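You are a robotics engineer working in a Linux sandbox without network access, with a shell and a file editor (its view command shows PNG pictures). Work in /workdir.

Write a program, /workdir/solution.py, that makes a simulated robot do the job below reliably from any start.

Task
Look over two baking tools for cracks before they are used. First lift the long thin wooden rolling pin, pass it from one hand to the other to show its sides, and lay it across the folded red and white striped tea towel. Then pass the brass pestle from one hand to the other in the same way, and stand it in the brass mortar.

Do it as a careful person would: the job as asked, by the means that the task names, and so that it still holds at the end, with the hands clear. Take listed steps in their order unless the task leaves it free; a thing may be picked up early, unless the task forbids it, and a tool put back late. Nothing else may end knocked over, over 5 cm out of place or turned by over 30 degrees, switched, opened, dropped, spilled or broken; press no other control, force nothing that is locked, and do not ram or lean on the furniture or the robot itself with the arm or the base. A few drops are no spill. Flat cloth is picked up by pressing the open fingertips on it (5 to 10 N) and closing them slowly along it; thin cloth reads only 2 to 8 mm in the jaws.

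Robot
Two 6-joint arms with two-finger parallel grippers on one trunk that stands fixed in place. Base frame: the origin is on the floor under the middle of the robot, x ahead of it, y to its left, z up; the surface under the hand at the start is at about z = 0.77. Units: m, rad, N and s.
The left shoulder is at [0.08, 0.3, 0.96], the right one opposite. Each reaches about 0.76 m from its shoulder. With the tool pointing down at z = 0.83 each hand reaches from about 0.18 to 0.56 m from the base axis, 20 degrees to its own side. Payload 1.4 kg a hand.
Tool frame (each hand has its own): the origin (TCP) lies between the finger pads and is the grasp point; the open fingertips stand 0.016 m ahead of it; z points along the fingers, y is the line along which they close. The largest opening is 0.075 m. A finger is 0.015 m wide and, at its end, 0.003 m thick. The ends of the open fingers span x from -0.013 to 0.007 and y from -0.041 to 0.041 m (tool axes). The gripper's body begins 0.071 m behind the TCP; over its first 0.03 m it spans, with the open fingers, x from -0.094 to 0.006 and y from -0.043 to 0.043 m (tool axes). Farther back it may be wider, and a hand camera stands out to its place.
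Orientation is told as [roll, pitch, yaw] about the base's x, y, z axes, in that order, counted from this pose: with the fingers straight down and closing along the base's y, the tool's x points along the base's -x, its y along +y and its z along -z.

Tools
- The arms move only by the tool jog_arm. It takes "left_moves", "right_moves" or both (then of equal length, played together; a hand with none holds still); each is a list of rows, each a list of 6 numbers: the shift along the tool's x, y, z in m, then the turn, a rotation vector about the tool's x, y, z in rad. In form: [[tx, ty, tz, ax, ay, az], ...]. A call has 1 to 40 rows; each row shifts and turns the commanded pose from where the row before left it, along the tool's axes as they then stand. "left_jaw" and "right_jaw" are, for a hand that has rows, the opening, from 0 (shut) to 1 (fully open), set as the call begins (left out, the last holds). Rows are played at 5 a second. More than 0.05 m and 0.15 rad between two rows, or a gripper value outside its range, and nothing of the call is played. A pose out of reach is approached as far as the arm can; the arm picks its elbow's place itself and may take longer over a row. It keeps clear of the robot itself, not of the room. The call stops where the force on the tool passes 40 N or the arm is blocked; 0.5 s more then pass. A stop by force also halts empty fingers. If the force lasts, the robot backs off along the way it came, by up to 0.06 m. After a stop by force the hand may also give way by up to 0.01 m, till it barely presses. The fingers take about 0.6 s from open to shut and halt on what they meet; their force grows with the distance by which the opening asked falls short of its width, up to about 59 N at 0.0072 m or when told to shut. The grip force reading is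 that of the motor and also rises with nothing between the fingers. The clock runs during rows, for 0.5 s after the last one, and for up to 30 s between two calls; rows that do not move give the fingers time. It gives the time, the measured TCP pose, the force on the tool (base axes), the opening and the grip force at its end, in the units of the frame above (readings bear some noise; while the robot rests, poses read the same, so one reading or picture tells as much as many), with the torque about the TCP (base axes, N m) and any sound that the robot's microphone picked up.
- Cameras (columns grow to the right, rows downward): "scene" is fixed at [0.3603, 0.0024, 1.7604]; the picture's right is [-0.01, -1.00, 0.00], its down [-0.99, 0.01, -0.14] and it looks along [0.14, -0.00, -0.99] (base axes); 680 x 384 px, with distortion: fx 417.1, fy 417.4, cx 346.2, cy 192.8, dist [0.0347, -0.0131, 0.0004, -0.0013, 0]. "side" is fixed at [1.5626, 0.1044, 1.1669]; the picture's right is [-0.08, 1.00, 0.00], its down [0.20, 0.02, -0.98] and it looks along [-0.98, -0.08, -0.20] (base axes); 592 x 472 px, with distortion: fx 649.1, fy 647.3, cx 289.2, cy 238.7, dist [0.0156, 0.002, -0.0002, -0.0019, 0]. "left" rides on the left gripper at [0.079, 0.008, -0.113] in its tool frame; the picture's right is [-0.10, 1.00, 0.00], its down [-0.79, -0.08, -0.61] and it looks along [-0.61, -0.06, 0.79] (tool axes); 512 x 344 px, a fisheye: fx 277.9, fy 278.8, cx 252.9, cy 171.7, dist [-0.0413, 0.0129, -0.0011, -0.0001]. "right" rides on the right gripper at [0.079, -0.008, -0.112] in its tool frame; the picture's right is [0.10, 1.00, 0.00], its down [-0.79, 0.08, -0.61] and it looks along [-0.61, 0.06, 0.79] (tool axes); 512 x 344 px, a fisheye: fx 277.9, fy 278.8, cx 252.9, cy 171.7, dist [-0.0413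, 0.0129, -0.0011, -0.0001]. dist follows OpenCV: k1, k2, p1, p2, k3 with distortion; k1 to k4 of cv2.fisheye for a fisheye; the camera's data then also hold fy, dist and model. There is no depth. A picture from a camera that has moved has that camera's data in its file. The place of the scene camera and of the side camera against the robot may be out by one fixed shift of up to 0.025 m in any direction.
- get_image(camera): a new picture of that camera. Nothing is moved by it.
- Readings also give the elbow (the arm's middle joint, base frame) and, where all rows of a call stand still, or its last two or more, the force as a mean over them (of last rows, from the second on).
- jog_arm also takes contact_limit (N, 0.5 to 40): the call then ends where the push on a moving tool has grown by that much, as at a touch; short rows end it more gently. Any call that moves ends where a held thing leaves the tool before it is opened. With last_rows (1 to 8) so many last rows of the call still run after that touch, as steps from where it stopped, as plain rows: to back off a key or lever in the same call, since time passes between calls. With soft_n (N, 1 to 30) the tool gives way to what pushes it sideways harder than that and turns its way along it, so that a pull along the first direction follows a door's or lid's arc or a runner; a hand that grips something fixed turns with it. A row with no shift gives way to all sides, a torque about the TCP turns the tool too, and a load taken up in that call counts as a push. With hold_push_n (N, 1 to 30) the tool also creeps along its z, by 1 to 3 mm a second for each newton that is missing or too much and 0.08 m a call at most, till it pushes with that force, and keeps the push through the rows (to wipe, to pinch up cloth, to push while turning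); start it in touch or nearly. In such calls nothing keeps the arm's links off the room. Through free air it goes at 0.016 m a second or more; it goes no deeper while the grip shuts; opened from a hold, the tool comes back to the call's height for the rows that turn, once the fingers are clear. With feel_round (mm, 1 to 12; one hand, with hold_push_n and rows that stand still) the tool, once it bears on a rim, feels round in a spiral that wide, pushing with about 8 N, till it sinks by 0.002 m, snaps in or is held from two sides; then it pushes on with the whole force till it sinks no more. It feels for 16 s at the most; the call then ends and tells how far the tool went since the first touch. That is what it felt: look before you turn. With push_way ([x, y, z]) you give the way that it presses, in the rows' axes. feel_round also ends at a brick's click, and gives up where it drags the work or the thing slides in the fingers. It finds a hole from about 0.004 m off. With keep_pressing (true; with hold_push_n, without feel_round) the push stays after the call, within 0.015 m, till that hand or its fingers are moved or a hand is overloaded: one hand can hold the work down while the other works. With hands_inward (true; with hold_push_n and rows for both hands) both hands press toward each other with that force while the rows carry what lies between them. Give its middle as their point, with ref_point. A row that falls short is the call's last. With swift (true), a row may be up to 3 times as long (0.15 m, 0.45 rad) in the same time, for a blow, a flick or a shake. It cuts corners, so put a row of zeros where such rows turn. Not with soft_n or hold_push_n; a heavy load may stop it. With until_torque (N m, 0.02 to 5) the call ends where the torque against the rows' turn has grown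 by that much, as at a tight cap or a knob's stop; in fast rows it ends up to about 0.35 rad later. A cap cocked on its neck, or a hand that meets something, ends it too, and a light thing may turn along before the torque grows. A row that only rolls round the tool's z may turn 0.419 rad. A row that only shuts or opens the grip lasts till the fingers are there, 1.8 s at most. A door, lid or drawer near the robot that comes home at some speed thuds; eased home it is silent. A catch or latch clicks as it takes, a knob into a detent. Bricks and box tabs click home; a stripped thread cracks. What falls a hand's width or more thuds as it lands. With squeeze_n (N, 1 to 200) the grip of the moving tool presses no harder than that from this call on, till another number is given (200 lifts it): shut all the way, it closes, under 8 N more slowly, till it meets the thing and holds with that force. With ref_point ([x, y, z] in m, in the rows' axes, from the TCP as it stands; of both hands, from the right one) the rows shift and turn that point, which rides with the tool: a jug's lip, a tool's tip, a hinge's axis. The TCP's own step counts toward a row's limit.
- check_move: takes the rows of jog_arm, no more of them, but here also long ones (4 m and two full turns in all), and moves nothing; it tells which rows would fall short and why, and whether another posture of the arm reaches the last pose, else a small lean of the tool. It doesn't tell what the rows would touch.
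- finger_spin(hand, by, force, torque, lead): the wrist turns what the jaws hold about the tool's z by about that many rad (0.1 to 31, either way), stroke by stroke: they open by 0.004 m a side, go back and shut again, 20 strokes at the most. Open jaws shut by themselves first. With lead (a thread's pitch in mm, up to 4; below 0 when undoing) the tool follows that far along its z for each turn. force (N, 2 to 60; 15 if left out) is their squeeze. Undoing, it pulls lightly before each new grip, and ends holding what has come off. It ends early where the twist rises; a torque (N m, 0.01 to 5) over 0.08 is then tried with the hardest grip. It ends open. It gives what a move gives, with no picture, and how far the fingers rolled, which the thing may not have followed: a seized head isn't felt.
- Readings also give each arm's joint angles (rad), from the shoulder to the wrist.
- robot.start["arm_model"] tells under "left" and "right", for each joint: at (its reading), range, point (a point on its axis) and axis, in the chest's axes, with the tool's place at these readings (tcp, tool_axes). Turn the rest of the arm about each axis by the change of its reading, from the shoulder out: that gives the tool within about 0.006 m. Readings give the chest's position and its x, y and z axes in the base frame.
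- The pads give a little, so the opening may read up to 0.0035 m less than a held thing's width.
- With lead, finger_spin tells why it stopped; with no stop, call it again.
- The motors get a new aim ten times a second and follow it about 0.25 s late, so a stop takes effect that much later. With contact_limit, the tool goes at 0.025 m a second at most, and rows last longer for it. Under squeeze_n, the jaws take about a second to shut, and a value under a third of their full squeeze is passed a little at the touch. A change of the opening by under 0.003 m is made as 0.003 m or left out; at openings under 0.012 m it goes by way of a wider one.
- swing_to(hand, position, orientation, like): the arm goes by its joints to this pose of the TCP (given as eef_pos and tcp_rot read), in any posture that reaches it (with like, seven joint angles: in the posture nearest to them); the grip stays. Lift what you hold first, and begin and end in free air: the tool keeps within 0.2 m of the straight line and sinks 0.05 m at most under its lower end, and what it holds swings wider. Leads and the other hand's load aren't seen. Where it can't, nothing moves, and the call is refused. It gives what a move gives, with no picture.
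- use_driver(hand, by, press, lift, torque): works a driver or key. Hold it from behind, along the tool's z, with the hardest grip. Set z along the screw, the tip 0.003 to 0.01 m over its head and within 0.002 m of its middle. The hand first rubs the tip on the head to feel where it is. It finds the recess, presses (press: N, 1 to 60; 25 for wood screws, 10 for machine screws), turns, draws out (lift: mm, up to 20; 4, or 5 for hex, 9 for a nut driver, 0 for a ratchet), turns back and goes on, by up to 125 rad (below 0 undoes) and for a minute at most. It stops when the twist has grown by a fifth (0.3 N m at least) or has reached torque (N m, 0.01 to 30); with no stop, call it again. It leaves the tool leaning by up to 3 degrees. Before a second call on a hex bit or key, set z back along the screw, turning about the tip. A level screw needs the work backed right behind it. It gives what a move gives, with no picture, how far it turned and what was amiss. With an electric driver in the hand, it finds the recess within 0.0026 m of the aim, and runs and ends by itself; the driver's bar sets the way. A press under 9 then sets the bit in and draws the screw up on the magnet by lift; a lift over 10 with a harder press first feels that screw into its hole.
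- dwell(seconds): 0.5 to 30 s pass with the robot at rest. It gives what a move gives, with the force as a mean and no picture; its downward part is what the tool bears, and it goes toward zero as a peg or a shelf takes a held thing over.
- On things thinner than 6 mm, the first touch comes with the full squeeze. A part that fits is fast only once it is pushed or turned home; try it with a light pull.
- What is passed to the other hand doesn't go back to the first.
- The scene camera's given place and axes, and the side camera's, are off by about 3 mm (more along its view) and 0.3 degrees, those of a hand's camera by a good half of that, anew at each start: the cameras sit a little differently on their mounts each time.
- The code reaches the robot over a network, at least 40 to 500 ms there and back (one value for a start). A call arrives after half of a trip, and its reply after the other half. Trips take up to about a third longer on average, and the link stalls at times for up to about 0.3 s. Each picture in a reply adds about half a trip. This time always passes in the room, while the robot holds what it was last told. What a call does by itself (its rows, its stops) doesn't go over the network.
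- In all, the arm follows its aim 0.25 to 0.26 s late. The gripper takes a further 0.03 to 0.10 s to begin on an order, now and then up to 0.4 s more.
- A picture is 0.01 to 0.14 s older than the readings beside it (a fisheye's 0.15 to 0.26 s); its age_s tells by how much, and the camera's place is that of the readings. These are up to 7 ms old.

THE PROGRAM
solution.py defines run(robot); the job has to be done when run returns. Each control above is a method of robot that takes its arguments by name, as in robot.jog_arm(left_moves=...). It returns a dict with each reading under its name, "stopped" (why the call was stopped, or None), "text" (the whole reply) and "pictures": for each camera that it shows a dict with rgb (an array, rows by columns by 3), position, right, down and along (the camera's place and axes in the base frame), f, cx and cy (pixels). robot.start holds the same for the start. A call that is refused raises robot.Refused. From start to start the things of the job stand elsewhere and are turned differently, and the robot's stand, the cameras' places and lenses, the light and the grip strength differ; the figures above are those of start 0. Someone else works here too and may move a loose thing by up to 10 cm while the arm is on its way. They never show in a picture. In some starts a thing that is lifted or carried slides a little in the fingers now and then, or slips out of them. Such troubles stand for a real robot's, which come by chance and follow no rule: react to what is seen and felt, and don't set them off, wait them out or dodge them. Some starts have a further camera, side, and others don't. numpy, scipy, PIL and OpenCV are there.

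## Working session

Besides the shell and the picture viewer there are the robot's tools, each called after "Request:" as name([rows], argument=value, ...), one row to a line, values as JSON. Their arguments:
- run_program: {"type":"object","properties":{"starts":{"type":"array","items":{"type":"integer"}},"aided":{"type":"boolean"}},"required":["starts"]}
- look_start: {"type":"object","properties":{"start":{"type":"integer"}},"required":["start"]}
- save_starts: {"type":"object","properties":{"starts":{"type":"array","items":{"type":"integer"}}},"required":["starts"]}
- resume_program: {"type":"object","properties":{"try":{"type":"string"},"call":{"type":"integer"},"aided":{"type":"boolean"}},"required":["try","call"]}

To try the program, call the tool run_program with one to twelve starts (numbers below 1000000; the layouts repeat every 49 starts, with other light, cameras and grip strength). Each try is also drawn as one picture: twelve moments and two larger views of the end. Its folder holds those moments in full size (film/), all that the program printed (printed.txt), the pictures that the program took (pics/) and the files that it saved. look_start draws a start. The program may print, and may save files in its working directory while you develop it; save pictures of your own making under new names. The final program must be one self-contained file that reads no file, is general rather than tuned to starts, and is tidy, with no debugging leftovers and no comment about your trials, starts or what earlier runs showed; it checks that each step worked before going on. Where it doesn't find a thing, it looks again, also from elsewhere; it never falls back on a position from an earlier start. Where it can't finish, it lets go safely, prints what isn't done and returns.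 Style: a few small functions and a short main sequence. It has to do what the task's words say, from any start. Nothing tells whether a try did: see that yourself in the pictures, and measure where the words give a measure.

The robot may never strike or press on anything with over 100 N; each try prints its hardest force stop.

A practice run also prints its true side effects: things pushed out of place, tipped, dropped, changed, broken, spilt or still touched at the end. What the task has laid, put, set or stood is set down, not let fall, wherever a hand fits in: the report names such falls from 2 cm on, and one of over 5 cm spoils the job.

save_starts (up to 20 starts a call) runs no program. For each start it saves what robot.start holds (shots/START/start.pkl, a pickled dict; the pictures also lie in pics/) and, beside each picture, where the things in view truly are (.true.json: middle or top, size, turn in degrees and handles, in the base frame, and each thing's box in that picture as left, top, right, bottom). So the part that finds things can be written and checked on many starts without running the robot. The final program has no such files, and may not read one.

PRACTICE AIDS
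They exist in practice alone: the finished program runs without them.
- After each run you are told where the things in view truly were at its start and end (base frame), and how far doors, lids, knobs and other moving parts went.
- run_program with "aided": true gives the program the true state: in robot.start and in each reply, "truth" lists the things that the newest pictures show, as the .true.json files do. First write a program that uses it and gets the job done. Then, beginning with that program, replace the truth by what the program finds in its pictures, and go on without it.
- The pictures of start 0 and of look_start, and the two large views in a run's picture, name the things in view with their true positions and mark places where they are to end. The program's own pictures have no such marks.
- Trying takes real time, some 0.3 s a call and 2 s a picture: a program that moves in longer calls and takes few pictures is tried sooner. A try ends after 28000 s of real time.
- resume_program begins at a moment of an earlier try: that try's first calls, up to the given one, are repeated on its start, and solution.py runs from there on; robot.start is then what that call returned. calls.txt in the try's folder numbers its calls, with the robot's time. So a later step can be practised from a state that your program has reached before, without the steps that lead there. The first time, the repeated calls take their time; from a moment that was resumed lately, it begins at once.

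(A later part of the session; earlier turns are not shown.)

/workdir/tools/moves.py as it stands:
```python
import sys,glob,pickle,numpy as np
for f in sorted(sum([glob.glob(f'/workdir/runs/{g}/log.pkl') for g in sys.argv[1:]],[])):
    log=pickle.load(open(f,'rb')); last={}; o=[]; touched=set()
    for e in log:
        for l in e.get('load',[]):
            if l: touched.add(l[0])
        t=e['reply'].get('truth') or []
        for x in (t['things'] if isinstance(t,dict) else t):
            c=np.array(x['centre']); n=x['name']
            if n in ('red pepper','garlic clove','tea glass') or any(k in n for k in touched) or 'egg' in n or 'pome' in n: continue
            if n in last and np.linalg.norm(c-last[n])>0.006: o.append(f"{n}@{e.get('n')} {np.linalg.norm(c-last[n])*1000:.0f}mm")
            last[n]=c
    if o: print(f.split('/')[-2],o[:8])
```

Request:
run_program(starts=[2950,6871,6876,6877,6878,6879,6882,6886,6887,6888,6890,6897], aided=true)

```text
start 2950: the program ran to its end; ended at 209 s after 78 calls; force stops 0; side effects: none; picture: runs/025_start2950/film.png
truly, at the start (base frame, m): thin rolling pin middle [0.515, 0.04, 0.781], turned 44.0 degrees; folded tea towel middle [0.464, -0.266, 0.778], turned -169.0 degrees; brass pestle middle [0.665, 0.028, 0.784], turned 45.0 degrees; brass mortar middle [0.653, -0.128, 0.808], turned -15.0 degrees; side stand middle [3.98, 1.533, 0.36], turned -45.0 degrees; paste bowl middle [0.53, -0.53, 0.795], turned 45.0 degrees; bean pot middle [0.686, -0.431, 0.8], turned 45.0 degrees; sponge middle [0.233, -0.587, 0.786]; red pepper middle [0.368, -0.642, 0.789], turned 50.0 degrees; red pepper middle [0.402, -0.676, 0.789], turned 47.0 degrees; small steel bowl middle [0.785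, -0.332, 0.79], turned 45.0 degrees; red pepper middle [0.314, -0.696, 0.789], turned 44.0 degrees; enamel tray middle [0.375, -0.703, 0.78], turned 45.0 degrees; red pepper middle [0.435, -0.711, 0.789], turned 47.0 degrees; tea spoon middle [0.7, -0.573, 0.772], turned 45.0 degrees; red pepper middle [0.349, -0.728, 0.789], turned 44.0 degrees
truly, at the end (base frame, m): thin rolling pin middle [0.458, -0.264, 0.797], turned 92.0 degrees; folded tea towel middle [0.464, -0.266, 0.778], turned -169.0 degrees; brass pestle middle [0.647, -0.125, 0.865], turned -11.0 degrees; brass mortar middle [0.653, -0.128, 0.808], turned -15.0 degrees; side stand middle [3.98, 1.533, 0.36], turned -45.0 degrees; sponge middle [0.233, -0.587, 0.786]; red pepper middle [0.368, -0.642, 0.789], turned 50.0 degrees; paste bowl middle [0.53, -0.53, 0.795], turned 45.0 degrees; red pepper middle [0.402, -0.676, 0.789], turned 47.0 degrees; red pepper middle [0.314, -0.696, 0.789], turned 44.0 degrees; enamel tray middle [0.375, -0.703, 0.78], turned 45.0 degrees; red pepper middle [0.349, -0.728, 0.789], turned 44.0 degrees; red pepper middle [0.435, -0.711, 0.789], turned 47.0 degrees; red pepper middle [0.383, -0.762, 0.789], turned 39.0 degrees; bean pot middle [0.686, -0.431, 0.8], turned 45.0 degrees
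calls 78 time 206.8 cpu 45

start 6871: the program ran to its end; ended at 215 s after 82 calls; force stops 0; side effects: none; picture: runs/025_start6871/film.png
truly, at the start (base frame, m): thin rolling pin middle [0.477, 0.059, 0.781], turned 41.0 degrees; folded tea towel middle [0.474, -0.281, 0.778], turned 165.0 degrees; brass pestle middle [0.665, 0.028, 0.784], turned 45.0 degrees; brass mortar middle [0.741, -0.076, 0.808], turned 45.0 degrees; side stand middle [3.98, 1.533, 0.36], turned -45.0 degrees; paste bowl middle [0.53, -0.53, 0.795], turned 45.0 degrees; bean pot middle [0.686, -0.431, 0.8], turned 45.0 degrees; sponge middle [0.233, -0.587, 0.786]; red pepper middle [0.368, -0.642, 0.789], turned 50.0 degrees; red pepper middle [0.402, -0.676, 0.789], turned 47.0 degrees; small steel bowl middle [0.785, -0.332, 0.79], turned 45.0 degrees; red pepper middle [0.314, -0.696, 0.789], turned 44.0 degrees; enamel tray middle [0.375, -0.703, 0.78], turned 45.0 degrees; red pepper middle [0.435, -0.711, 0.789], turned 47.0 degrees; tea spoon middle [0.7, -0.573, 0.772], turned 45.0 degrees; red pepper middle [0.349, -0.728, 0.789], turned 44.0 degrees
truly, at the end (base frame, m): thin rolling pin middle [0.472, -0.281, 0.797], turned 81.0 degrees; folded tea towel middle [0.475, -0.281, 0.778], turned 165.0 degrees; brass pestle middle [0.739, -0.074, 0.865], turned -33.0 degrees; brass mortar middle [0.741, -0.076, 0.808], turned 45.0 degrees; side stand middle [3.98, 1.533, 0.36], turned -45.0 degrees; sponge middle [0.233, -0.587, 0.786]; red pepper middle [0.368, -0.642, 0.789], turned 50.0 degrees; paste bowl middle [0.53, -0.53, 0.795], turned 45.0 degrees; red pepper middle [0.402, -0.676, 0.789], turned 47.0 degrees; red pepper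 middle [0.314, -0.696, 0.789], turned 44.0 degrees; enamel tray middle [0.375, -0.703, 0.78], turned 45.0 degrees; red pepper middle [0.349, -0.728, 0.789], turned 44.0 degrees; red pepper middle [0.435, -0.711, 0.789], turned 47.0 degrees; red pepper middle [0.383, -0.762, 0.789], turned 39.0 degrees; bean pot middle [0.686, -0.431, 0.8], turned 45.0 degrees
calls 82 time 213.1 cpu 42

start 6876: the program ran to its end; ended at 210 s after 82 calls; force stops 0; side effects: none; picture: runs/025_start6876/film.png
truly, at the start (base frame, m): thin rolling pin middle [0.419, 0.02, 0.781], turned -135.0 degrees; folded tea towel middle [0.477, -0.207, 0.778], turned -128.0 degrees; brass pestle middle [0.665, 0.028, 0.784], turned 45.0 degrees; brass mortar middle [0.711, -0.17, 0.808], turned 172.0 degrees; side stand middle [3.98, 1.533, 0.36], turned -45.0 degrees; paste bowl middle [0.53, -0.53, 0.795], turned 45.0 degrees; bean pot middle [0.686, -0.431, 0.8], turned 45.0 degrees; sponge middle [0.233, -0.587, 0.786]; red pepper middle [0.368, -0.642, 0.789], turned 50.0 degrees; red pepper middle [0.402, -0.676, 0.789], turned 47.0 degrees; small steel bowl middle [0.785, -0.332, 0.79], turned 45.0 degrees; red pepper middle [0.314, -0.696, 0.789], turned 44.0 degrees; enamel tray middle [0.375, -0.703, 0.78], turned 45.0 degrees; red pepper middle [0.435, -0.711, 0.789], turned 47.0 degrees; tea spoon middle [0.7, -0.573, 0.772], turned 45.0 degrees; red pepper middle [0.349, -0.728, 0.789], turned 44.0 degrees
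truly, at the end (base frame, m): thin rolling pin middle [0.478, -0.214, 0.797], turned -44.0 degrees; folded tea towel middle [0.477, -0.207, 0.778], turned -128.0 degrees; brass pestle middle [0.712, -0.173, 0.865], turned -30.0 degrees; brass mortar middle [0.711, -0.17, 0.808], turned 172.0 degrees; side stand middle [3.98, 1.533, 0.36], turned -45.0 degrees; sponge middle [0.233, -0.587, 0.786]; red pepper middle [0.368, -0.642, 0.789], turned 50.0 degrees; paste bowl middle [0.53, -0.53, 0.795], turned 45.0 degrees; red pepper middle [0.402, -0.676, 0.789], turned 47.0 degrees; red pepper middle [0.314, -0.696, 0.789], turned 44.0 degrees; enamel tray middle [0.375, -0.703, 0.78], turned 45.0 degrees; red pepper middle [0.349, -0.728, 0.789], turned 44.0 degrees; red pepper middle [0.435, -0.711, 0.789], turned 47.0 degrees; red pepper middle [0.383, -0.762, 0.789], turned 39.0 degrees; bean pot middle [0.686, -0.431, 0.8], turned 45.0 degrees
calls 82 time 208.5 cpu 42

start 6877: the program ran to its end; ended at 198 s after 84 calls; force stops 0; side effects: none; picture: runs/025_start6877/film.png
truly, at the start (base frame, m): thin rolling pin middle [0.479, -0.111, 0.781], turned 83.0 degrees; folded tea towel middle [0.64, -0.261, 0.778], turned 83.0 degrees; brass pestle middle [0.55, 0.14, 0.784], turned 90.0 degrees; brass mortar middle [0.656, 0.021, 0.808], turned -176.0 degrees; tea glass middle [0.69, 0.35, 0.813], turned 90.0 degrees; tea glass middle [0.67, 0.44, 0.813], turned 90.0 degrees; garlic clove middle [0.748, 0.211, 0.777], turned -150.0 degrees; garlic clove middle [0.748, 0.176, 0.777], turned -170.0 degrees; tea saucer middle [0.67, 0.56, 0.778], turned 124.0 degrees; garlic clove middle [0.749, 0.142, 0.777], turned 170.0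 degrees; sponge middle [0.68, -0.6, 0.786]
truly, at the end (base frame, m): thin rolling pin middle [0.639, -0.255, 0.797], turned 6.0 degrees; folded tea towel middle [0.64, -0.261, 0.778], turned 83.0 degrees; brass pestle middle [0.651, 0.023, 0.865], turned -7.0 degrees; brass mortar middle [0.656, 0.021, 0.808], turned -176.0 degrees; side stand middle [1.83, 3.548, 0.36], turned 0.0 degrees; tea glass middle [0.67, 0.44, 0.813], turned 90.0 degrees; tea glass middle [0.69, 0.35, 0.813], turned 90.0 degrees
calls 84 time 196.9 cpu 43

start 6878: the program ran to its end; ended at 216 s after 88 calls; force stops 0; side effects: none; picture: runs/025_start6878/film.png
truly, at the start (base frame, m): thin rolling pin middle [0.549, -0.027, 0.781], turned 136.0 degrees; folded tea towel middle [0.45, -0.198, 0.778], turned -178.0 degrees; brass pestle middle [0.7, 0.134, 0.784], turned 45.0 degrees; brass mortar middle [0.65, 0.028, 0.808], turned 179.0 degrees; side stand middle [4.015, 1.639, 0.36], turned -45.0 degrees; paste bowl middle [0.566, -0.424, 0.795], turned 45.0 degrees; sponge middle [0.269, -0.481, 0.786]; red pepper middle [0.403, -0.536, 0.789], turned 50.0 degrees; red pepper middle [0.437, -0.57, 0.789], turned 47.0 degrees; red pepper middle [0.349, -0.59, 0.789], turned 44.0 degrees; enamel tray middle [0.41, -0.597, 0.78], turned 45.0 degrees; red pepper middle [0.47, -0.604, 0.789], turned 47.0 degrees; red pepper middle [0.385, -0.622, 0.789], turned 44.0 degrees; bean pot middle [0.721, -0.325, 0.8], turned 45.0 degrees; red pepper middle [0.419, -0.656, 0.789], turned 39.0 degrees; tea spoon middle [0.735, -0.467, 0.772], turned 45.0 degrees
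truly, at the end (base frame, m): thin rolling pin middle [0.452, -0.199, 0.797], turned -80.0 degrees; folded tea towel middle [0.45, -0.198, 0.778], turned -178.0 degrees; brass pestle middle [0.619, 0.087, 0.865], turned 2.0 degrees; brass mortar middle [0.618, 0.089, 0.808], turned -170.0 degrees; side stand middle [4.015, 1.639, 0.36], turned -45.0 degrees; sponge middle [0.269, -0.481, 0.786]; red pepper middle [0.403, -0.536, 0.789], turned 50.0 degrees; red pepper middle [0.349, -0.59, 0.789], turned 44.0 degrees; red pepper middle [0.437, -0.57, 0.789], turned 47.0 degrees; enamel tray middle [0.41, -0.597, 0.78], turned 45.0 degrees; red pepper middle [0.385, -0.622, 0.789], turned 44.0 degrees; paste bowl middle [0.566, -0.424, 0.795], turned 45.0 degrees; red pepper middle [0.47, -0.604, 0.789], turned 47.0 degrees; red pepper middle [0.419, -0.656, 0.789], turned 39.0 degrees
truly, parts that move: coffee mill crank turns from 0 (shut) to 360 (open) degrees: -0 at the start, -0 to -0 on the way, -0 at the end
calls 88 time 214.4 cpu 50

start 6879: the program ran to its end; ended at 222 s after 87 calls; force stops 0; side effects: none; picture: runs/025_start6879/film.png
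truly, at the start (base frame, m): thin rolling pin middle [0.457, 0.025, 0.781], turned 37.0 degrees; folded tea towel middle [0.486, -0.311, 0.778], turned 21.0 degrees; brass pestle middle [0.63, -0.007, 0.784], turned 45.0 degrees; brass mortar middle [0.607, -0.151, 0.808], turned 40.0 degrees; side stand middle [3.944, 1.498, 0.36], turned -45.0 degrees; paste bowl middle [0.495, -0.566, 0.795], turned 45.0 degrees; bean pot middle [0.651, -0.467, 0.8], turned 45.0 degrees; small steel bowl middle [0.75, -0.368, 0.79], turned 45.0 degrees; sponge middle [0.198, -0.622, 0.786]; red pepper middle [0.332, -0.677, 0.789], turned 50.0 degrees; garlic clove middle [0.771, -0.146, 0.777], turned 125.0 degrees; red pepper middle [0.367, -0.711, 0.789], turned 47.0 degrees; tea spoon middle [0.665, -0.608, 0.772], turned 45.0 degrees
truly, at the end (base frame, m): thin rolling pin middle [0.488, -0.31, 0.797], turned 114.0 degrees; folded tea towel middle [0.487, -0.311, 0.778], turned 21.0 degrees; brass pestle middle [0.608, -0.146, 0.865], turned -62.0 degrees; brass mortar middle [0.607, -0.151, 0.808], turned 40.0 degrees; side stand middle [3.944, 1.498, 0.36], turned -45.0 degrees; sponge middle [0.198, -0.622, 0.786]; paste bowl middle [0.495, -0.566, 0.795], turned 45.0 degrees; red pepper middle [0.332, -0.677, 0.789], turned 50.0 degrees; red pepper middle [0.367, -0.711, 0.789], turned 47.0 degrees; red pepper middle [0.279, -0.731, 0.789], turned 44.0 degrees; enamel tray middle [0.339, -0.738, 0.78], turned 45.0 degrees; bean pot middle [0.651, -0.467, 0.8], turned 45.0 degrees; red pepper middle [0.4, -0.746, 0.789], turned 47.0 degrees; red pepper middle [0.314, -0.764, 0.789], turned 44.0 degrees; red pepper middle [0.348, -0.798, 0.789], turned 39.0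 degrees
calls 87 time 220.8 cpu 48

start 6882: the program ran to its end; ended at 238 s after 84 calls; force stops 0; side effects: none; picture: runs/025_start6882/film.png
truly, at the start (base frame, m): thin rolling pin middle [0.501, 0.065, 0.781], turned 45.0 degrees; folded tea towel middle [0.496, -0.268, 0.778], turned -40.0 degrees; brass pestle middle [0.665, 0.098, 0.784], turned 45.0 degrees; brass mortar middle [0.725, -0.113, 0.808], turned -80.0 degrees; side stand middle [3.98, 1.604, 0.36], turned -45.0 degrees; paste bowl middle [0.53, -0.46, 0.795], turned 45.0 degrees; red pepper middle [0.368, -0.571, 0.789], turned 50.0 degrees; sponge middle [0.233, -0.516, 0.786]; bean pot middle [0.686, -0.361, 0.8], turned 45.0 degrees; red pepper middle [0.402, -0.605, 0.789], turned 47.0 degrees; red pepper middle [0.314, -0.625, 0.789], turned 44.0 degrees; enamel tray middle [0.375, -0.632, 0.78], turned 45.0 degrees; red pepper middle [0.435, -0.64, 0.789], turned 47.0 degrees; red pepper middle [0.349, -0.658, 0.789], turned 44.0 degrees; tea spoon middle [0.7, -0.502, 0.772], turned 45.0 degrees; red pepper middle [0.383, -0.692, 0.789], turned 39.0 degrees
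truly, at the end (base frame, m): thin rolling pin middle [0.495, -0.267, 0.797], turned 69.0 degrees; folded tea towel middle [0.496, -0.268, 0.778], turned -40.0 degrees; brass pestle middle [0.728, -0.116, 0.865], turned -37.0 degrees; brass mortar middle [0.726, -0.113, 0.808], turned -80.0 degrees; side stand middle [3.98, 1.604, 0.36], turned -45.0 degrees; sponge middle [0.233, -0.516, 0.786]; red pepper middle [0.368, -0.571, 0.789], turned 50.0 degrees; red pepper middle [0.314, -0.625, 0.789], turned 44.0 degrees; red pepper middle [0.402, -0.605, 0.789], turned 47.0 degrees; paste bowl middle [0.53, -0.46, 0.795], turned 45.0 degrees; enamel tray middle [0.375, -0.632, 0.78], turned 45.0 degrees; red pepper middle [0.349, -0.658, 0.789], turned 44.0 degrees; red pepper middle [0.435, -0.64, 0.789], turned 47.0 degrees; red pepper middle [0.383, -0.692, 0.789], turned 39.0 degrees; bean pot middle [0.686, -0.361, 0.8], turned 45.0 degrees
truly, parts that move: coffee mill crank turns from 0 (shut) to 360 (open) degrees: -0 at the start, -0 to -0 on the way, -0 at the end
calls 84 time 235.2 cpu 47

start 6886: the program ran to its end; ended at 204 s after 82 calls; force stops 0; side effects: none; picture: runs/025_start6886/film.png
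truly, at the start (base frame, m): thin rolling pin middle [0.458, 0.1, 0.781], turned 90.0 degrees; folded tea towel middle [0.605, -0.088, 0.778], turned 112.0 degrees; brass pestle middle [0.551, 0.24, 0.784], turned 90.0 degrees; brass mortar middle [0.701, 0.106, 0.808], turned 82.0 degrees; tea glass middle [0.69, 0.45, 0.813], turned 90.0 degrees; sponge middle [0.68, -0.5, 0.786]; garlic clove middle [0.748, 0.311, 0.777], turned -150.0 degrees; tea glass middle [0.67, 0.54, 0.813], turned 90.0 degrees; garlic clove middle [0.748, 0.276, 0.777], turned -170.0 degrees; garlic clove middle [0.749, 0.242, 0.777], turned 170.0 degrees; red pepper middle [0.814, -0.444, 0.789], turned 95.0 degrees
truly, at the end (base frame, m): thin rolling pin middle [0.6, -0.084, 0.797], turned 14.0 degrees; folded tea towel middle [0.605, -0.088, 0.778], turned 112.0 degrees; brass pestle middle [0.703, 0.108, 0.865], turned -52.0 degrees; brass mortar middle [0.701, 0.106, 0.808], turned 82.0 degrees; side stand middle [1.83, 3.648, 0.36], turned 0.0 degrees; tea glass middle [0.69, 0.45, 0.813], turned 90.0 degrees; tea glass middle [0.67, 0.54, 0.813], turned 90.0 degrees; sponge middle [0.68, -0.5, 0.786]
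calls 82 time 202.3 cpu 45

start 6887: the program ran to its end; ended at 201 s after 82 calls; force stops 0; side effects: none; picture: runs/025_start6887/film.png
truly, at the start (base frame, m): thin rolling pin middle [0.554, 0.098, 0.781], turned 45.0 degrees; folded tea towel middle [0.529, -0.225, 0.778], turned -172.0 degrees; brass pestle middle [0.7, 0.063, 0.784], turned 45.0 degrees; brass mortar middle [0.676, -0.072, 0.808], turned -143.0 degrees; side stand middle [4.015, 1.568, 0.36], turned -45.0 degrees; paste bowl middle [0.566, -0.495, 0.795], turned 45.0 degrees; sponge middle [0.269, -0.552, 0.786]; red pepper middle [0.403, -0.607, 0.789], turned 50.0 degrees; bean pot middle [0.721, -0.396, 0.8], turned 45.0 degrees; red pepper middle [0.437, -0.64, 0.789], turned 47.0 degrees; red pepper middle [0.349, -0.66, 0.789], turned 44.0 degrees; enamel tray middle [0.41, -0.668, 0.78], turned 45.0 degrees; red pepper middle [0.47, -0.675, 0.789], turned 47.0 degrees; red pepper middle [0.385, -0.693, 0.789], turned 44.0 degrees; tea spoon middle [0.735, -0.538, 0.772], turned 45.0 degrees; red pepper middle [0.419, -0.727, 0.789], turned 39.0 degrees
truly, at the end (base frame, m): thin rolling pin middle [0.526, -0.218, 0.797], turned 115.0 degrees; folded tea towel middle [0.529, -0.225, 0.778], turned -171.0 degrees; brass pestle middle [0.677, -0.075, 0.865], turned -54.0 degrees; brass mortar middle [0.676, -0.072, 0.808], turned -143.0 degrees; side stand middle [4.015, 1.568, 0.36], turned -45.0 degrees; sponge middle [0.269, -0.552, 0.786]; red pepper middle [0.403, -0.607, 0.789], turned 50.0 degrees; red pepper middle [0.349, -0.66, 0.789], turned 44.0 degrees; red pepper middle [0.437, -0.64, 0.789], turned 47.0 degrees; paste bowl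 middle [0.566, -0.495, 0.795], turned 45.0 degrees; enamel tray middle [0.41, -0.668, 0.78], turned 45.0 degrees; red pepper middle [0.385, -0.693, 0.789], turned 44.0 degrees; red pepper middle [0.47, -0.675, 0.789], turned 47.0 degrees; red pepper middle [0.419, -0.727, 0.789], turned 39.0 degrees
calls 82 time 200.3 cpu 46

start 6888: the program ran to its end; ended at 221 s after 81 calls; force stops 0; side effects: none; picture: runs/025_start6888/film.png
truly, at the start (base frame, m): thin rolling pin middle [0.519, 0.15, 0.781], turned 46.0 degrees; folded tea towel middle [0.472, -0.205, 0.778], turned -174.0 degrees; brass pestle middle [0.7, 0.134, 0.784], turned 45.0 degrees; brass mortar middle [0.745, -0.055, 0.808], turned -141.0 degrees; side stand middle [4.015, 1.639, 0.36], turned -45.0 degrees; paste bowl middle [0.566, -0.424, 0.795], turned 45.0 degrees; sponge middle [0.269, -0.481, 0.786]; red pepper middle [0.403, -0.536, 0.789], turned 50.0 degrees; red pepper middle [0.437, -0.57, 0.789], turned 47.0 degrees; red pepper middle [0.349, -0.59, 0.789], turned 44.0 degrees; enamel tray middle [0.41, -0.597, 0.78], turned 45.0 degrees; red pepper middle [0.47, -0.604, 0.789], turned 47.0 degrees; red pepper middle [0.385, -0.622, 0.789], turned 44.0 degrees; bean pot middle [0.721, -0.325, 0.8], turned 45.0 degrees; red pepper middle [0.419, -0.656, 0.789], turned 39.0 degrees; tea spoon middle [0.735, -0.467, 0.772], turned 45.0 degrees
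truly, at the end (base frame, m): thin rolling pin middle [0.472, -0.206, 0.797], turned -180.0 degrees; folded tea towel middle [0.473, -0.205, 0.778], turned -174.0 degrees; brass pestle middle [0.748, -0.056, 0.865], turned -38.0 degrees; brass mortar middle [0.745, -0.055, 0.808], turned -141.0 degrees; side stand middle [4.015, 1.639, 0.36], turned -45.0 degrees; sponge middle [0.269, -0.481, 0.786]; red pepper middle [0.403, -0.536, 0.789], turned 50.0 degrees; red pepper middle [0.349, -0.59, 0.789], turned 44.0 degrees; red pepper middle [0.437, -0.57, 0.789], turned 47.0 degrees; enamel tray middle [0.41, -0.597, 0.78], turned 45.0 degrees; red pepper middle [0.385, -0.622, 0.789], turned 44.0 degrees; red pepper middle [0.47, -0.604, 0.789], turned 47.0 degrees; paste bowl middle [0.566, -0.424, 0.795], turned 45.0 degrees; red pepper middle [0.419, -0.656, 0.789], turned 39.0 degrees
calls 81 time 218.8 cpu 40

start 6890: the program ran to its end; ended at 189 s after 81 calls; force stops 0; side effects: none; picture: runs/025_start6890/film.png
truly, at the start (base frame, m): thin rolling pin middle [0.552, 0.088, 0.781], turned -133.0 degrees; folded tea towel middle [0.469, -0.227, 0.778], turned 56.0 degrees; brass pestle middle [0.7, 0.063, 0.784], turned 45.0 degrees; brass mortar middle [0.69, -0.139, 0.808], turned -115.0 degrees; side stand middle [4.015, 1.568, 0.36], turned -45.0 degrees; paste bowl middle [0.566, -0.495, 0.795], turned 45.0 degrees; sponge middle [0.269, -0.552, 0.786]; red pepper middle [0.403, -0.607, 0.789], turned 50.0 degrees; bean pot middle [0.721, -0.396, 0.8], turned 45.0 degrees; red pepper middle [0.437, -0.64, 0.789], turned 47.0 degrees; red pepper middle [0.349, -0.66, 0.789], turned 44.0 degrees; enamel tray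 middle [0.41, -0.668, 0.78], turned 45.0 degrees; red pepper middle [0.47, -0.675, 0.789], turned 47.0 degrees; red pepper middle [0.385, -0.693, 0.789], turned 44.0 degrees; tea spoon middle [0.735, -0.538, 0.772], turned 45.0 degrees; small steel bowl middle [0.82, -0.297, 0.79], turned 45.0 degrees
truly, at the end (base frame, m): thin rolling pin middle [0.47, -0.226, 0.797], turned 143.0 degrees; folded tea towel middle [0.469, -0.227, 0.778], turned 56.0 degrees; brass pestle middle [0.692, -0.139, 0.865], turned -62.0 degrees; brass mortar middle [0.69, -0.139, 0.808], turned -115.0 degrees; side stand middle [4.015, 1.568, 0.36], turned -45.0 degrees; sponge middle [0.269, -0.552, 0.786]; red pepper middle [0.403, -0.607, 0.789], turned 50.0 degrees; red pepper middle [0.349, -0.66, 0.789], turned 44.0 degrees; red pepper middle [0.437, -0.64, 0.789], turned 47.0 degrees; paste bowl middle [0.566, -0.495, 0.795], turned 45.0 degrees; enamel tray middle [0.41, -0.668, 0.78], turned 45.0 degrees; red pepper middle [0.385, -0.693, 0.789], turned 44.0 degrees; red pepper middle [0.47, -0.675, 0.789], turned 47.0 degrees; red pepper middle [0.419, -0.727, 0.789], turned 39.0 degrees
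calls 81 time 187.8 cpu 43

start 6897: the program ran to its end; ended at 240 s after 87 calls; force stops 0; side effects: none; picture: runs/025_start6897/film.png
truly, at the start (base frame, m): thin rolling pin middle [0.52, 0.019, 0.781], turned -136.0 degrees; folded tea towel middle [0.455, -0.318, 0.778], turned -53.0 degrees; brass pestle middle [0.7, -0.007, 0.784], turned 45.0 degrees; brass mortar middle [0.677, -0.136, 0.808], turned -118.0 degrees; side stand middle [4.015, 1.498, 0.36], turned -45.0 degrees; paste bowl middle [0.566, -0.566, 0.795], turned 45.0 degrees; sponge middle [0.269, -0.622, 0.786]; bean pot middle [0.721, -0.467, 0.8], turned 45.0 degrees; red pepper middle [0.403, -0.677, 0.789], turned 50.0 degrees; red pepper middle [0.437, -0.711, 0.789], turned 47.0 degrees; small steel bowl middle [0.82, -0.368, 0.79], turned 45.0 degrees; red pepper middle [0.349, -0.731, 0.789], turned 44.0 degrees; enamel tray middle [0.41, -0.738, 0.78], turned 45.0 degrees
truly, at the end (base frame, m): thin rolling pin middle [0.45, -0.31, 0.797], turned -47.0 degrees; folded tea towel middle [0.455, -0.318, 0.778], turned -54.0 degrees; brass pestle middle [0.68, -0.14, 0.865], turned -23.0 degrees; brass mortar middle [0.677, -0.136, 0.808], turned -118.0 degrees; side stand middle [4.015, 1.498, 0.36], turned -45.0 degrees; sponge middle [0.269, -0.622, 0.786]; red pepper middle [0.403, -0.677, 0.789], turned 50.0 degrees; paste bowl middle [0.566, -0.566, 0.795], turned 45.0 degrees; red pepper middle [0.349, -0.731, 0.789], turned 44.0 degrees; red pepper middle [0.437, -0.711, 0.789], turned 47.0 degrees; enamel tray middle [0.41, -0.738, 0.78], turned 45.0 degrees; red pepper middle [0.385, -0.764, 0.789], turned 44.0 degrees; red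 pepper middle [0.47, -0.746, 0.789], turned 47.0 degrees
calls 87 time 237.5 cpu 41
```

```bash
cd /workdir; export OMP_NUM_THREADS=1; python tools/moves.py '025*' 2>&1 | tail -40; ls runs | tail -15
```

```text
025_start2950 ['thin rolling pin@15 8mm']
025_start6878 ['brass mortar@8 69mm']
025_start6879 ['thin rolling pin@13 7mm', 'brass pestle@50 7mm']
021_start2948
021_start2949
021_start2950
025_start2950
025_start6871
025_start6876
025_start6877
025_start6878
025_start6879
025_start6882
025_start6886
025_start6887
025_start6888
025_start6890
025_start6897
```

```bash
cd /workdir; cat tools/tr.py; cat tools/moves.py; ls runs/025_start6878; cat runs/025_start6878/calls.txt | cut -c1-160 | head -100
```

```text
import sys; sys.path.insert(0,'/workdir/tools')
from rp import *
log,w=logof(sys.argv[1]); sh={'pin':PIN,'pes':PESTLE,'mor':MORTAR,'tow':TOWEL}[sys.argv[2]]
for e in log[1:]:
    if not int(sys.argv[3])<=e['n']<=int(sys.argv[4]) or e['kind']!='jog': continue
    r=e['reply']; t=r.get('truth') or []
    t={x['name']:x for x in (t['things'] if isinstance(t,dict) else t)}
    p=t.get(N[sh])
    o=f"{e['n']} t{r.get('time',0):.1f} "
    for a,er in zip(w.arms,e['err']):
        a.read(r); a.error=er
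        if a.hand+'_moves' in e['args']:
            o+=f" {a.hand[0]} rows{len(e['args'][a.hand+'_moves'])} at{a.tool()[0]*1000} gap{a.gap*1000:.1f} F{np.array(r[a.hand+'_force'])}"
    if p: o+=f" | {p['centre']} yaw{p['yaw']} t{p['tilt']} ft{p['foot_top_z']}"
    print(o)
import sys,glob,pickle,numpy as np
for f in sorted(sum([glob.glob(f'/workdir/runs/{g}/log.pkl') for g in sys.argv[1:]],[])):
    log=pickle.load(open(f,'rb')); last={}; o=[]; touched=set()
    for e in log:
        for l in e.get('load',[]):
            if l: touched.add(l[0])
        t=e['reply'].get('truth') or []
        for x in (t['things'] if isinstance(t,dict) else t):
            c=np.array(x['centre']); n=x['name']
            if n in ('red pepper','garlic clove','tea glass') or any(k in n for k in touched) or 'egg' in n or 'pome' in n: continue
            if n in last and np.linalg.norm(c-last[n])>0.006: o.append(f"{n}@{e.get('n')} {np.linalg.norm(c-last[n])*1000:.0f}mm")
            last[n]=c
    if o: print(f.split('/')[-2],o[:8])
calls.txt
dev.txt
film
film.png
log.pkl
pics
printed.txt
solution.py
1 3.2 s jog_arm
2 6.3 s jog_arm
3 9.0 s jog_arm
4 12.1 s jog_arm
5 12.2 s get_image
6 12.6 s get_image
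7 13.0 s get_image
8 23.0 s jog_arm
9 23.2 s get_image
10 23.6 s get_image
11 29.2 s jog_arm
12 30.8 s jog_arm
13 32.5 s jog_arm
14 34.4 s jog_arm
15 38.0 s jog_arm
16 42.1 s jog_arm
17 45.9 s jog_arm
18 46.1 s get_image
19 46.5 s get_image
20 46.9 s get_image
21 50.8 s jog_arm
22 53.1 s jog_arm
23 55.0 s jog_arm
24 56.8 s jog_arm
25 59.6 s jog_arm
26 64.5 s jog_arm
27 74.8 s jog_arm
28 79.2 s jog_arm
29 79.5 s get_image
30 79.9 s get_image
31 80.3 s get_image
32 86.4 s jog_arm
33 88.0 s jog_arm
34 89.7 s jog_arm
35 91.7 s jog_arm
36 91.9 s get_image
37 92.3 s get_image
38 94.6 s jog_arm
39 97.6 s jog_arm
40 100.6 s jog_arm
41 104.8 s jog_arm
42 108.7 s jog_arm
43 108.9 s get_image
44 109.3 s get_image
45 109.8 s get_image
46 121.3 s jog_arm
47 121.5 s get_image
48 121.8 s get_image
49 126.0 s jog_arm
50 127.7 s jog_arm
51 129.3 s jog_arm
52 131.2 s jog_arm
53 135.1 s jog_arm
54 141.1 s jog_arm
55 145.7 s jog_arm
56 145.9 s get_image
57 146.3 s get_image
58 146.7 s get_image
59 150.3 s jog_arm
60 152.6 s jog_arm
61 154.2 s jog_arm
62 155.9 s jog_arm
63 157.6 s jog_arm
64 159.6 s jog_arm
65 161.5 s jog_arm
66 164.3 s jog_arm
67 169.0 s jog_arm
68 177.9 s jog_arm
69 180.9 s jog_arm
70 181.1 s get_image
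71 181.4 s get_image
72 181.9 s get_image
73 186.0 s jog_arm
74 187.7 s jog_arm
75 190.3 s jog_arm
76 192.0 s jog_arm
77 193.7 s jog_arm
78 197.1 s jog_arm
79 197.3 s get_image
80 197.8 s get_image
81 201.7 s jog_arm
82 204.6 s jog_arm
83 207.5 s jog_arm
84 210.1 s jog_arm
85 214.4 s jog_arm
86 214.5 s get_image
87 215.0 s get_image
88 215.6 s get_image
```

```bash
cd /workdir; export OMP_NUM_THREADS=1; python tools/tr.py 025_start6878 mor 1 16 | cut -c1-260; grep -v "plan_route\|register" runs/025_start6878/dev.txt | cut -c1-200 | head -30
```

```text
1 t3.2  l rows9 at[383.3 294.4 956.5] gap74.9 F[ 0.  -0.1 -1.7] | [0.65, 0.028, 0.808] yaw179.0 t0 ft[0.77, 0.847]
2 t6.3  l rows12 at[289.6 394.4 967.7] gap74.9 F[ 2.7 -0.3  2.2] | [0.65, 0.028, 0.808] yaw179.0 t0 ft[0.77, 0.847]
3 t9.0  r rows9 at[ 379.2 -307.   955.5] gap74.9 F[-0.6 -0.6 -2.9] | [0.65, 0.028, 0.808] yaw179.0 t0 ft[0.77, 0.847]
4 t12.1  r rows12 at[ 280.9 -403.5  969. ] gap74.9 F[ 2.3 -1.2  1.1] | [0.65, 0.028, 0.808] yaw179.0 t0 ft[0.77, 0.847]
8 t23.0  l rows18 at[510.8 -15.  881.9] gap50.0 F[-6.7  5.2 -1.3] | [0.618, 0.089, 0.808] yaw-170.0 t0 ft[0.77, 0.847]
11 t29.2  l rows9 at[529.3 -24.6 794.2] gap50.0 F[-1.7  1.4  1.3] | [0.618, 0.089, 0.808] yaw-170.0 t0 ft[0.77, 0.847]
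12 t30.8  l rows5 at[526.7 -22.8 787.3] gap50.0 F[ 6.1 -3.   1.3] | [0.618, 0.089, 0.808] yaw-170.0 t0 ft[0.77, 0.847]
13 t32.5  l rows5 at[526.2 -22.5 787.7] gap50.0 F[ 0.2  0.3 -0.9] | [0.618, 0.089, 0.808] yaw-170.0 t0 ft[0.77, 0.847]
14 t34.4  l rows5 at[524.2 -22.6 788.5] gap20.9 F[-4.5  3.2  1.1] | [0.618, 0.089, 0.808] yaw-170.0 t0 ft[0.77, 0.847]
15 t38.0  l rows13 at[508.7 -10.6 895.2] gap20.9 F[-0.4  1.3 -3.3] | [0.618, 0.089, 0.808] yaw-170.0 t0 ft[0.77, 0.847]
16 t42.1  l rows11 at[ 452.7 -174.   906.1] gap20.9 F[ 3.3 -3.   0.2] | [0.618, 0.089, 0.808] yaw-170.0 t0 ft[0.77, 0.847]
[  1   3.2] slide left miss[ 0.8 -0.7  1.1][-0.  -0.1 -0.1] F[ 0.  -0.1 -1.7]
[  3   9.0] slide right miss[ 0.6  0.4 -0.6][ 0.1 -0.   0.1] F[-0.6 -0.6 -2.9]
[  7  12.1] fit pes m0.00
[  7  12.1] find mor[635  22 809] err[0.  0.  0.6] tilt0 | tea[ 433 -200  778]h5 s0.0 err[-2.1  3.6  0.5] tilt0 | rol[534 -31 781]h135 s0.0 err[ 0.2  1.6 -0.1] tilt0 | pes[687 129 784]h-53 s-0.0 err[2
[  7  12.1] plan_take left 4.8
[  7  12.1] plan_goal right 14.5 st117 ln4.9 w1 off[-0.  0.  0.]
[  7  12.1] plan_take right 5.6
[  7  12.1] plan_goal left 17.9 st121 ln7.2 w-1 off[-0.  0.  0.]
[  7  12.1] plan_take left 4.8
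[ 10  23.0] fit rol m0.66
[ 10  23.0] fit rol m0.66
[ 10  23.0] find rol[534 -31 781]h135 s0.0 err[0.4 1.4 0.1] tilt0
[ 10  23.0] check_place 0.3 rol[534 -31 781]h135 s0.0 err[0.4 1.4 0.1] tilt0
[ 10  23.0] plan_take left 3.9
[ 10  23.0] slide left miss[6.5 0.9 0.9][-1.  -1.9  0.1] F[-6.7  5.2 -1.3]
[ 13  32.5] slide left miss[ 1.   0.5 -1.8][-0.1 -0.2 -0. ] F[ 0.2  0.3 -0.9]
[ 14  34.4] clasp left gap20.9 st13 ln23.9 w-1 off[3.  0.  6.8] rol[534 -32 781]h135 s0.0 err[-1.9 -0.9  0. ] tilt3
[ 15  38.0] slide left miss[ 0.2  1.2 -1.6][ 0.1 -0.  -0. ] F[-0.4  1.3 -3.3]
[ 15  38.0] plan_goal right 14.5 st117 ln4.9 w1 off[-0.  0.  0.]
[ 20  45.9] find mor[604  84 809] err[1.4 0.4 0.9] tilt0
[ 20  45.9] fit rol m0.95
[ 20  45.9] fit rol m0.95
[ 20  45.9] check_grip left gap20.9 st-15 ln24.1 w1 off[3.  2.3 6.7] rol[ 467 -184  899]h-35 s11.6 err[ 2.  -1.5  1.2] tilt29
[ 21  50.8] slide right miss[-0.8 -0.9  1.4][-0.1 -0.4 -0. ] F[-5.5  1.4 -0.4]
[ 22  53.1] slide right miss[ 1.  -0.3  2.6][ 0.1 -0.6  0. ] F[-4.7  1.2 -0.8]
[ 23  55.0] clasp right gap21.2 st119 ln5.3 w1 off[0.1 0.  0.8] rol[ 467 -184  900]h-35 s11.9 err[ 3.2 -0.9  2. ] tilt29
[ 25  59.6] slide left miss[ 0.2 -2.9 -2.3][-0.1  0.3 -0. ] F[-0.8 -0.7 -1.5]
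[ 26  64.5] plan_goal right 14.4 st119 ln5.3 w1 off[0.1 0.  0.8]
[ 31  79.2] fit rol m1.32
[ 31  79.2] fit rol m1.32
```

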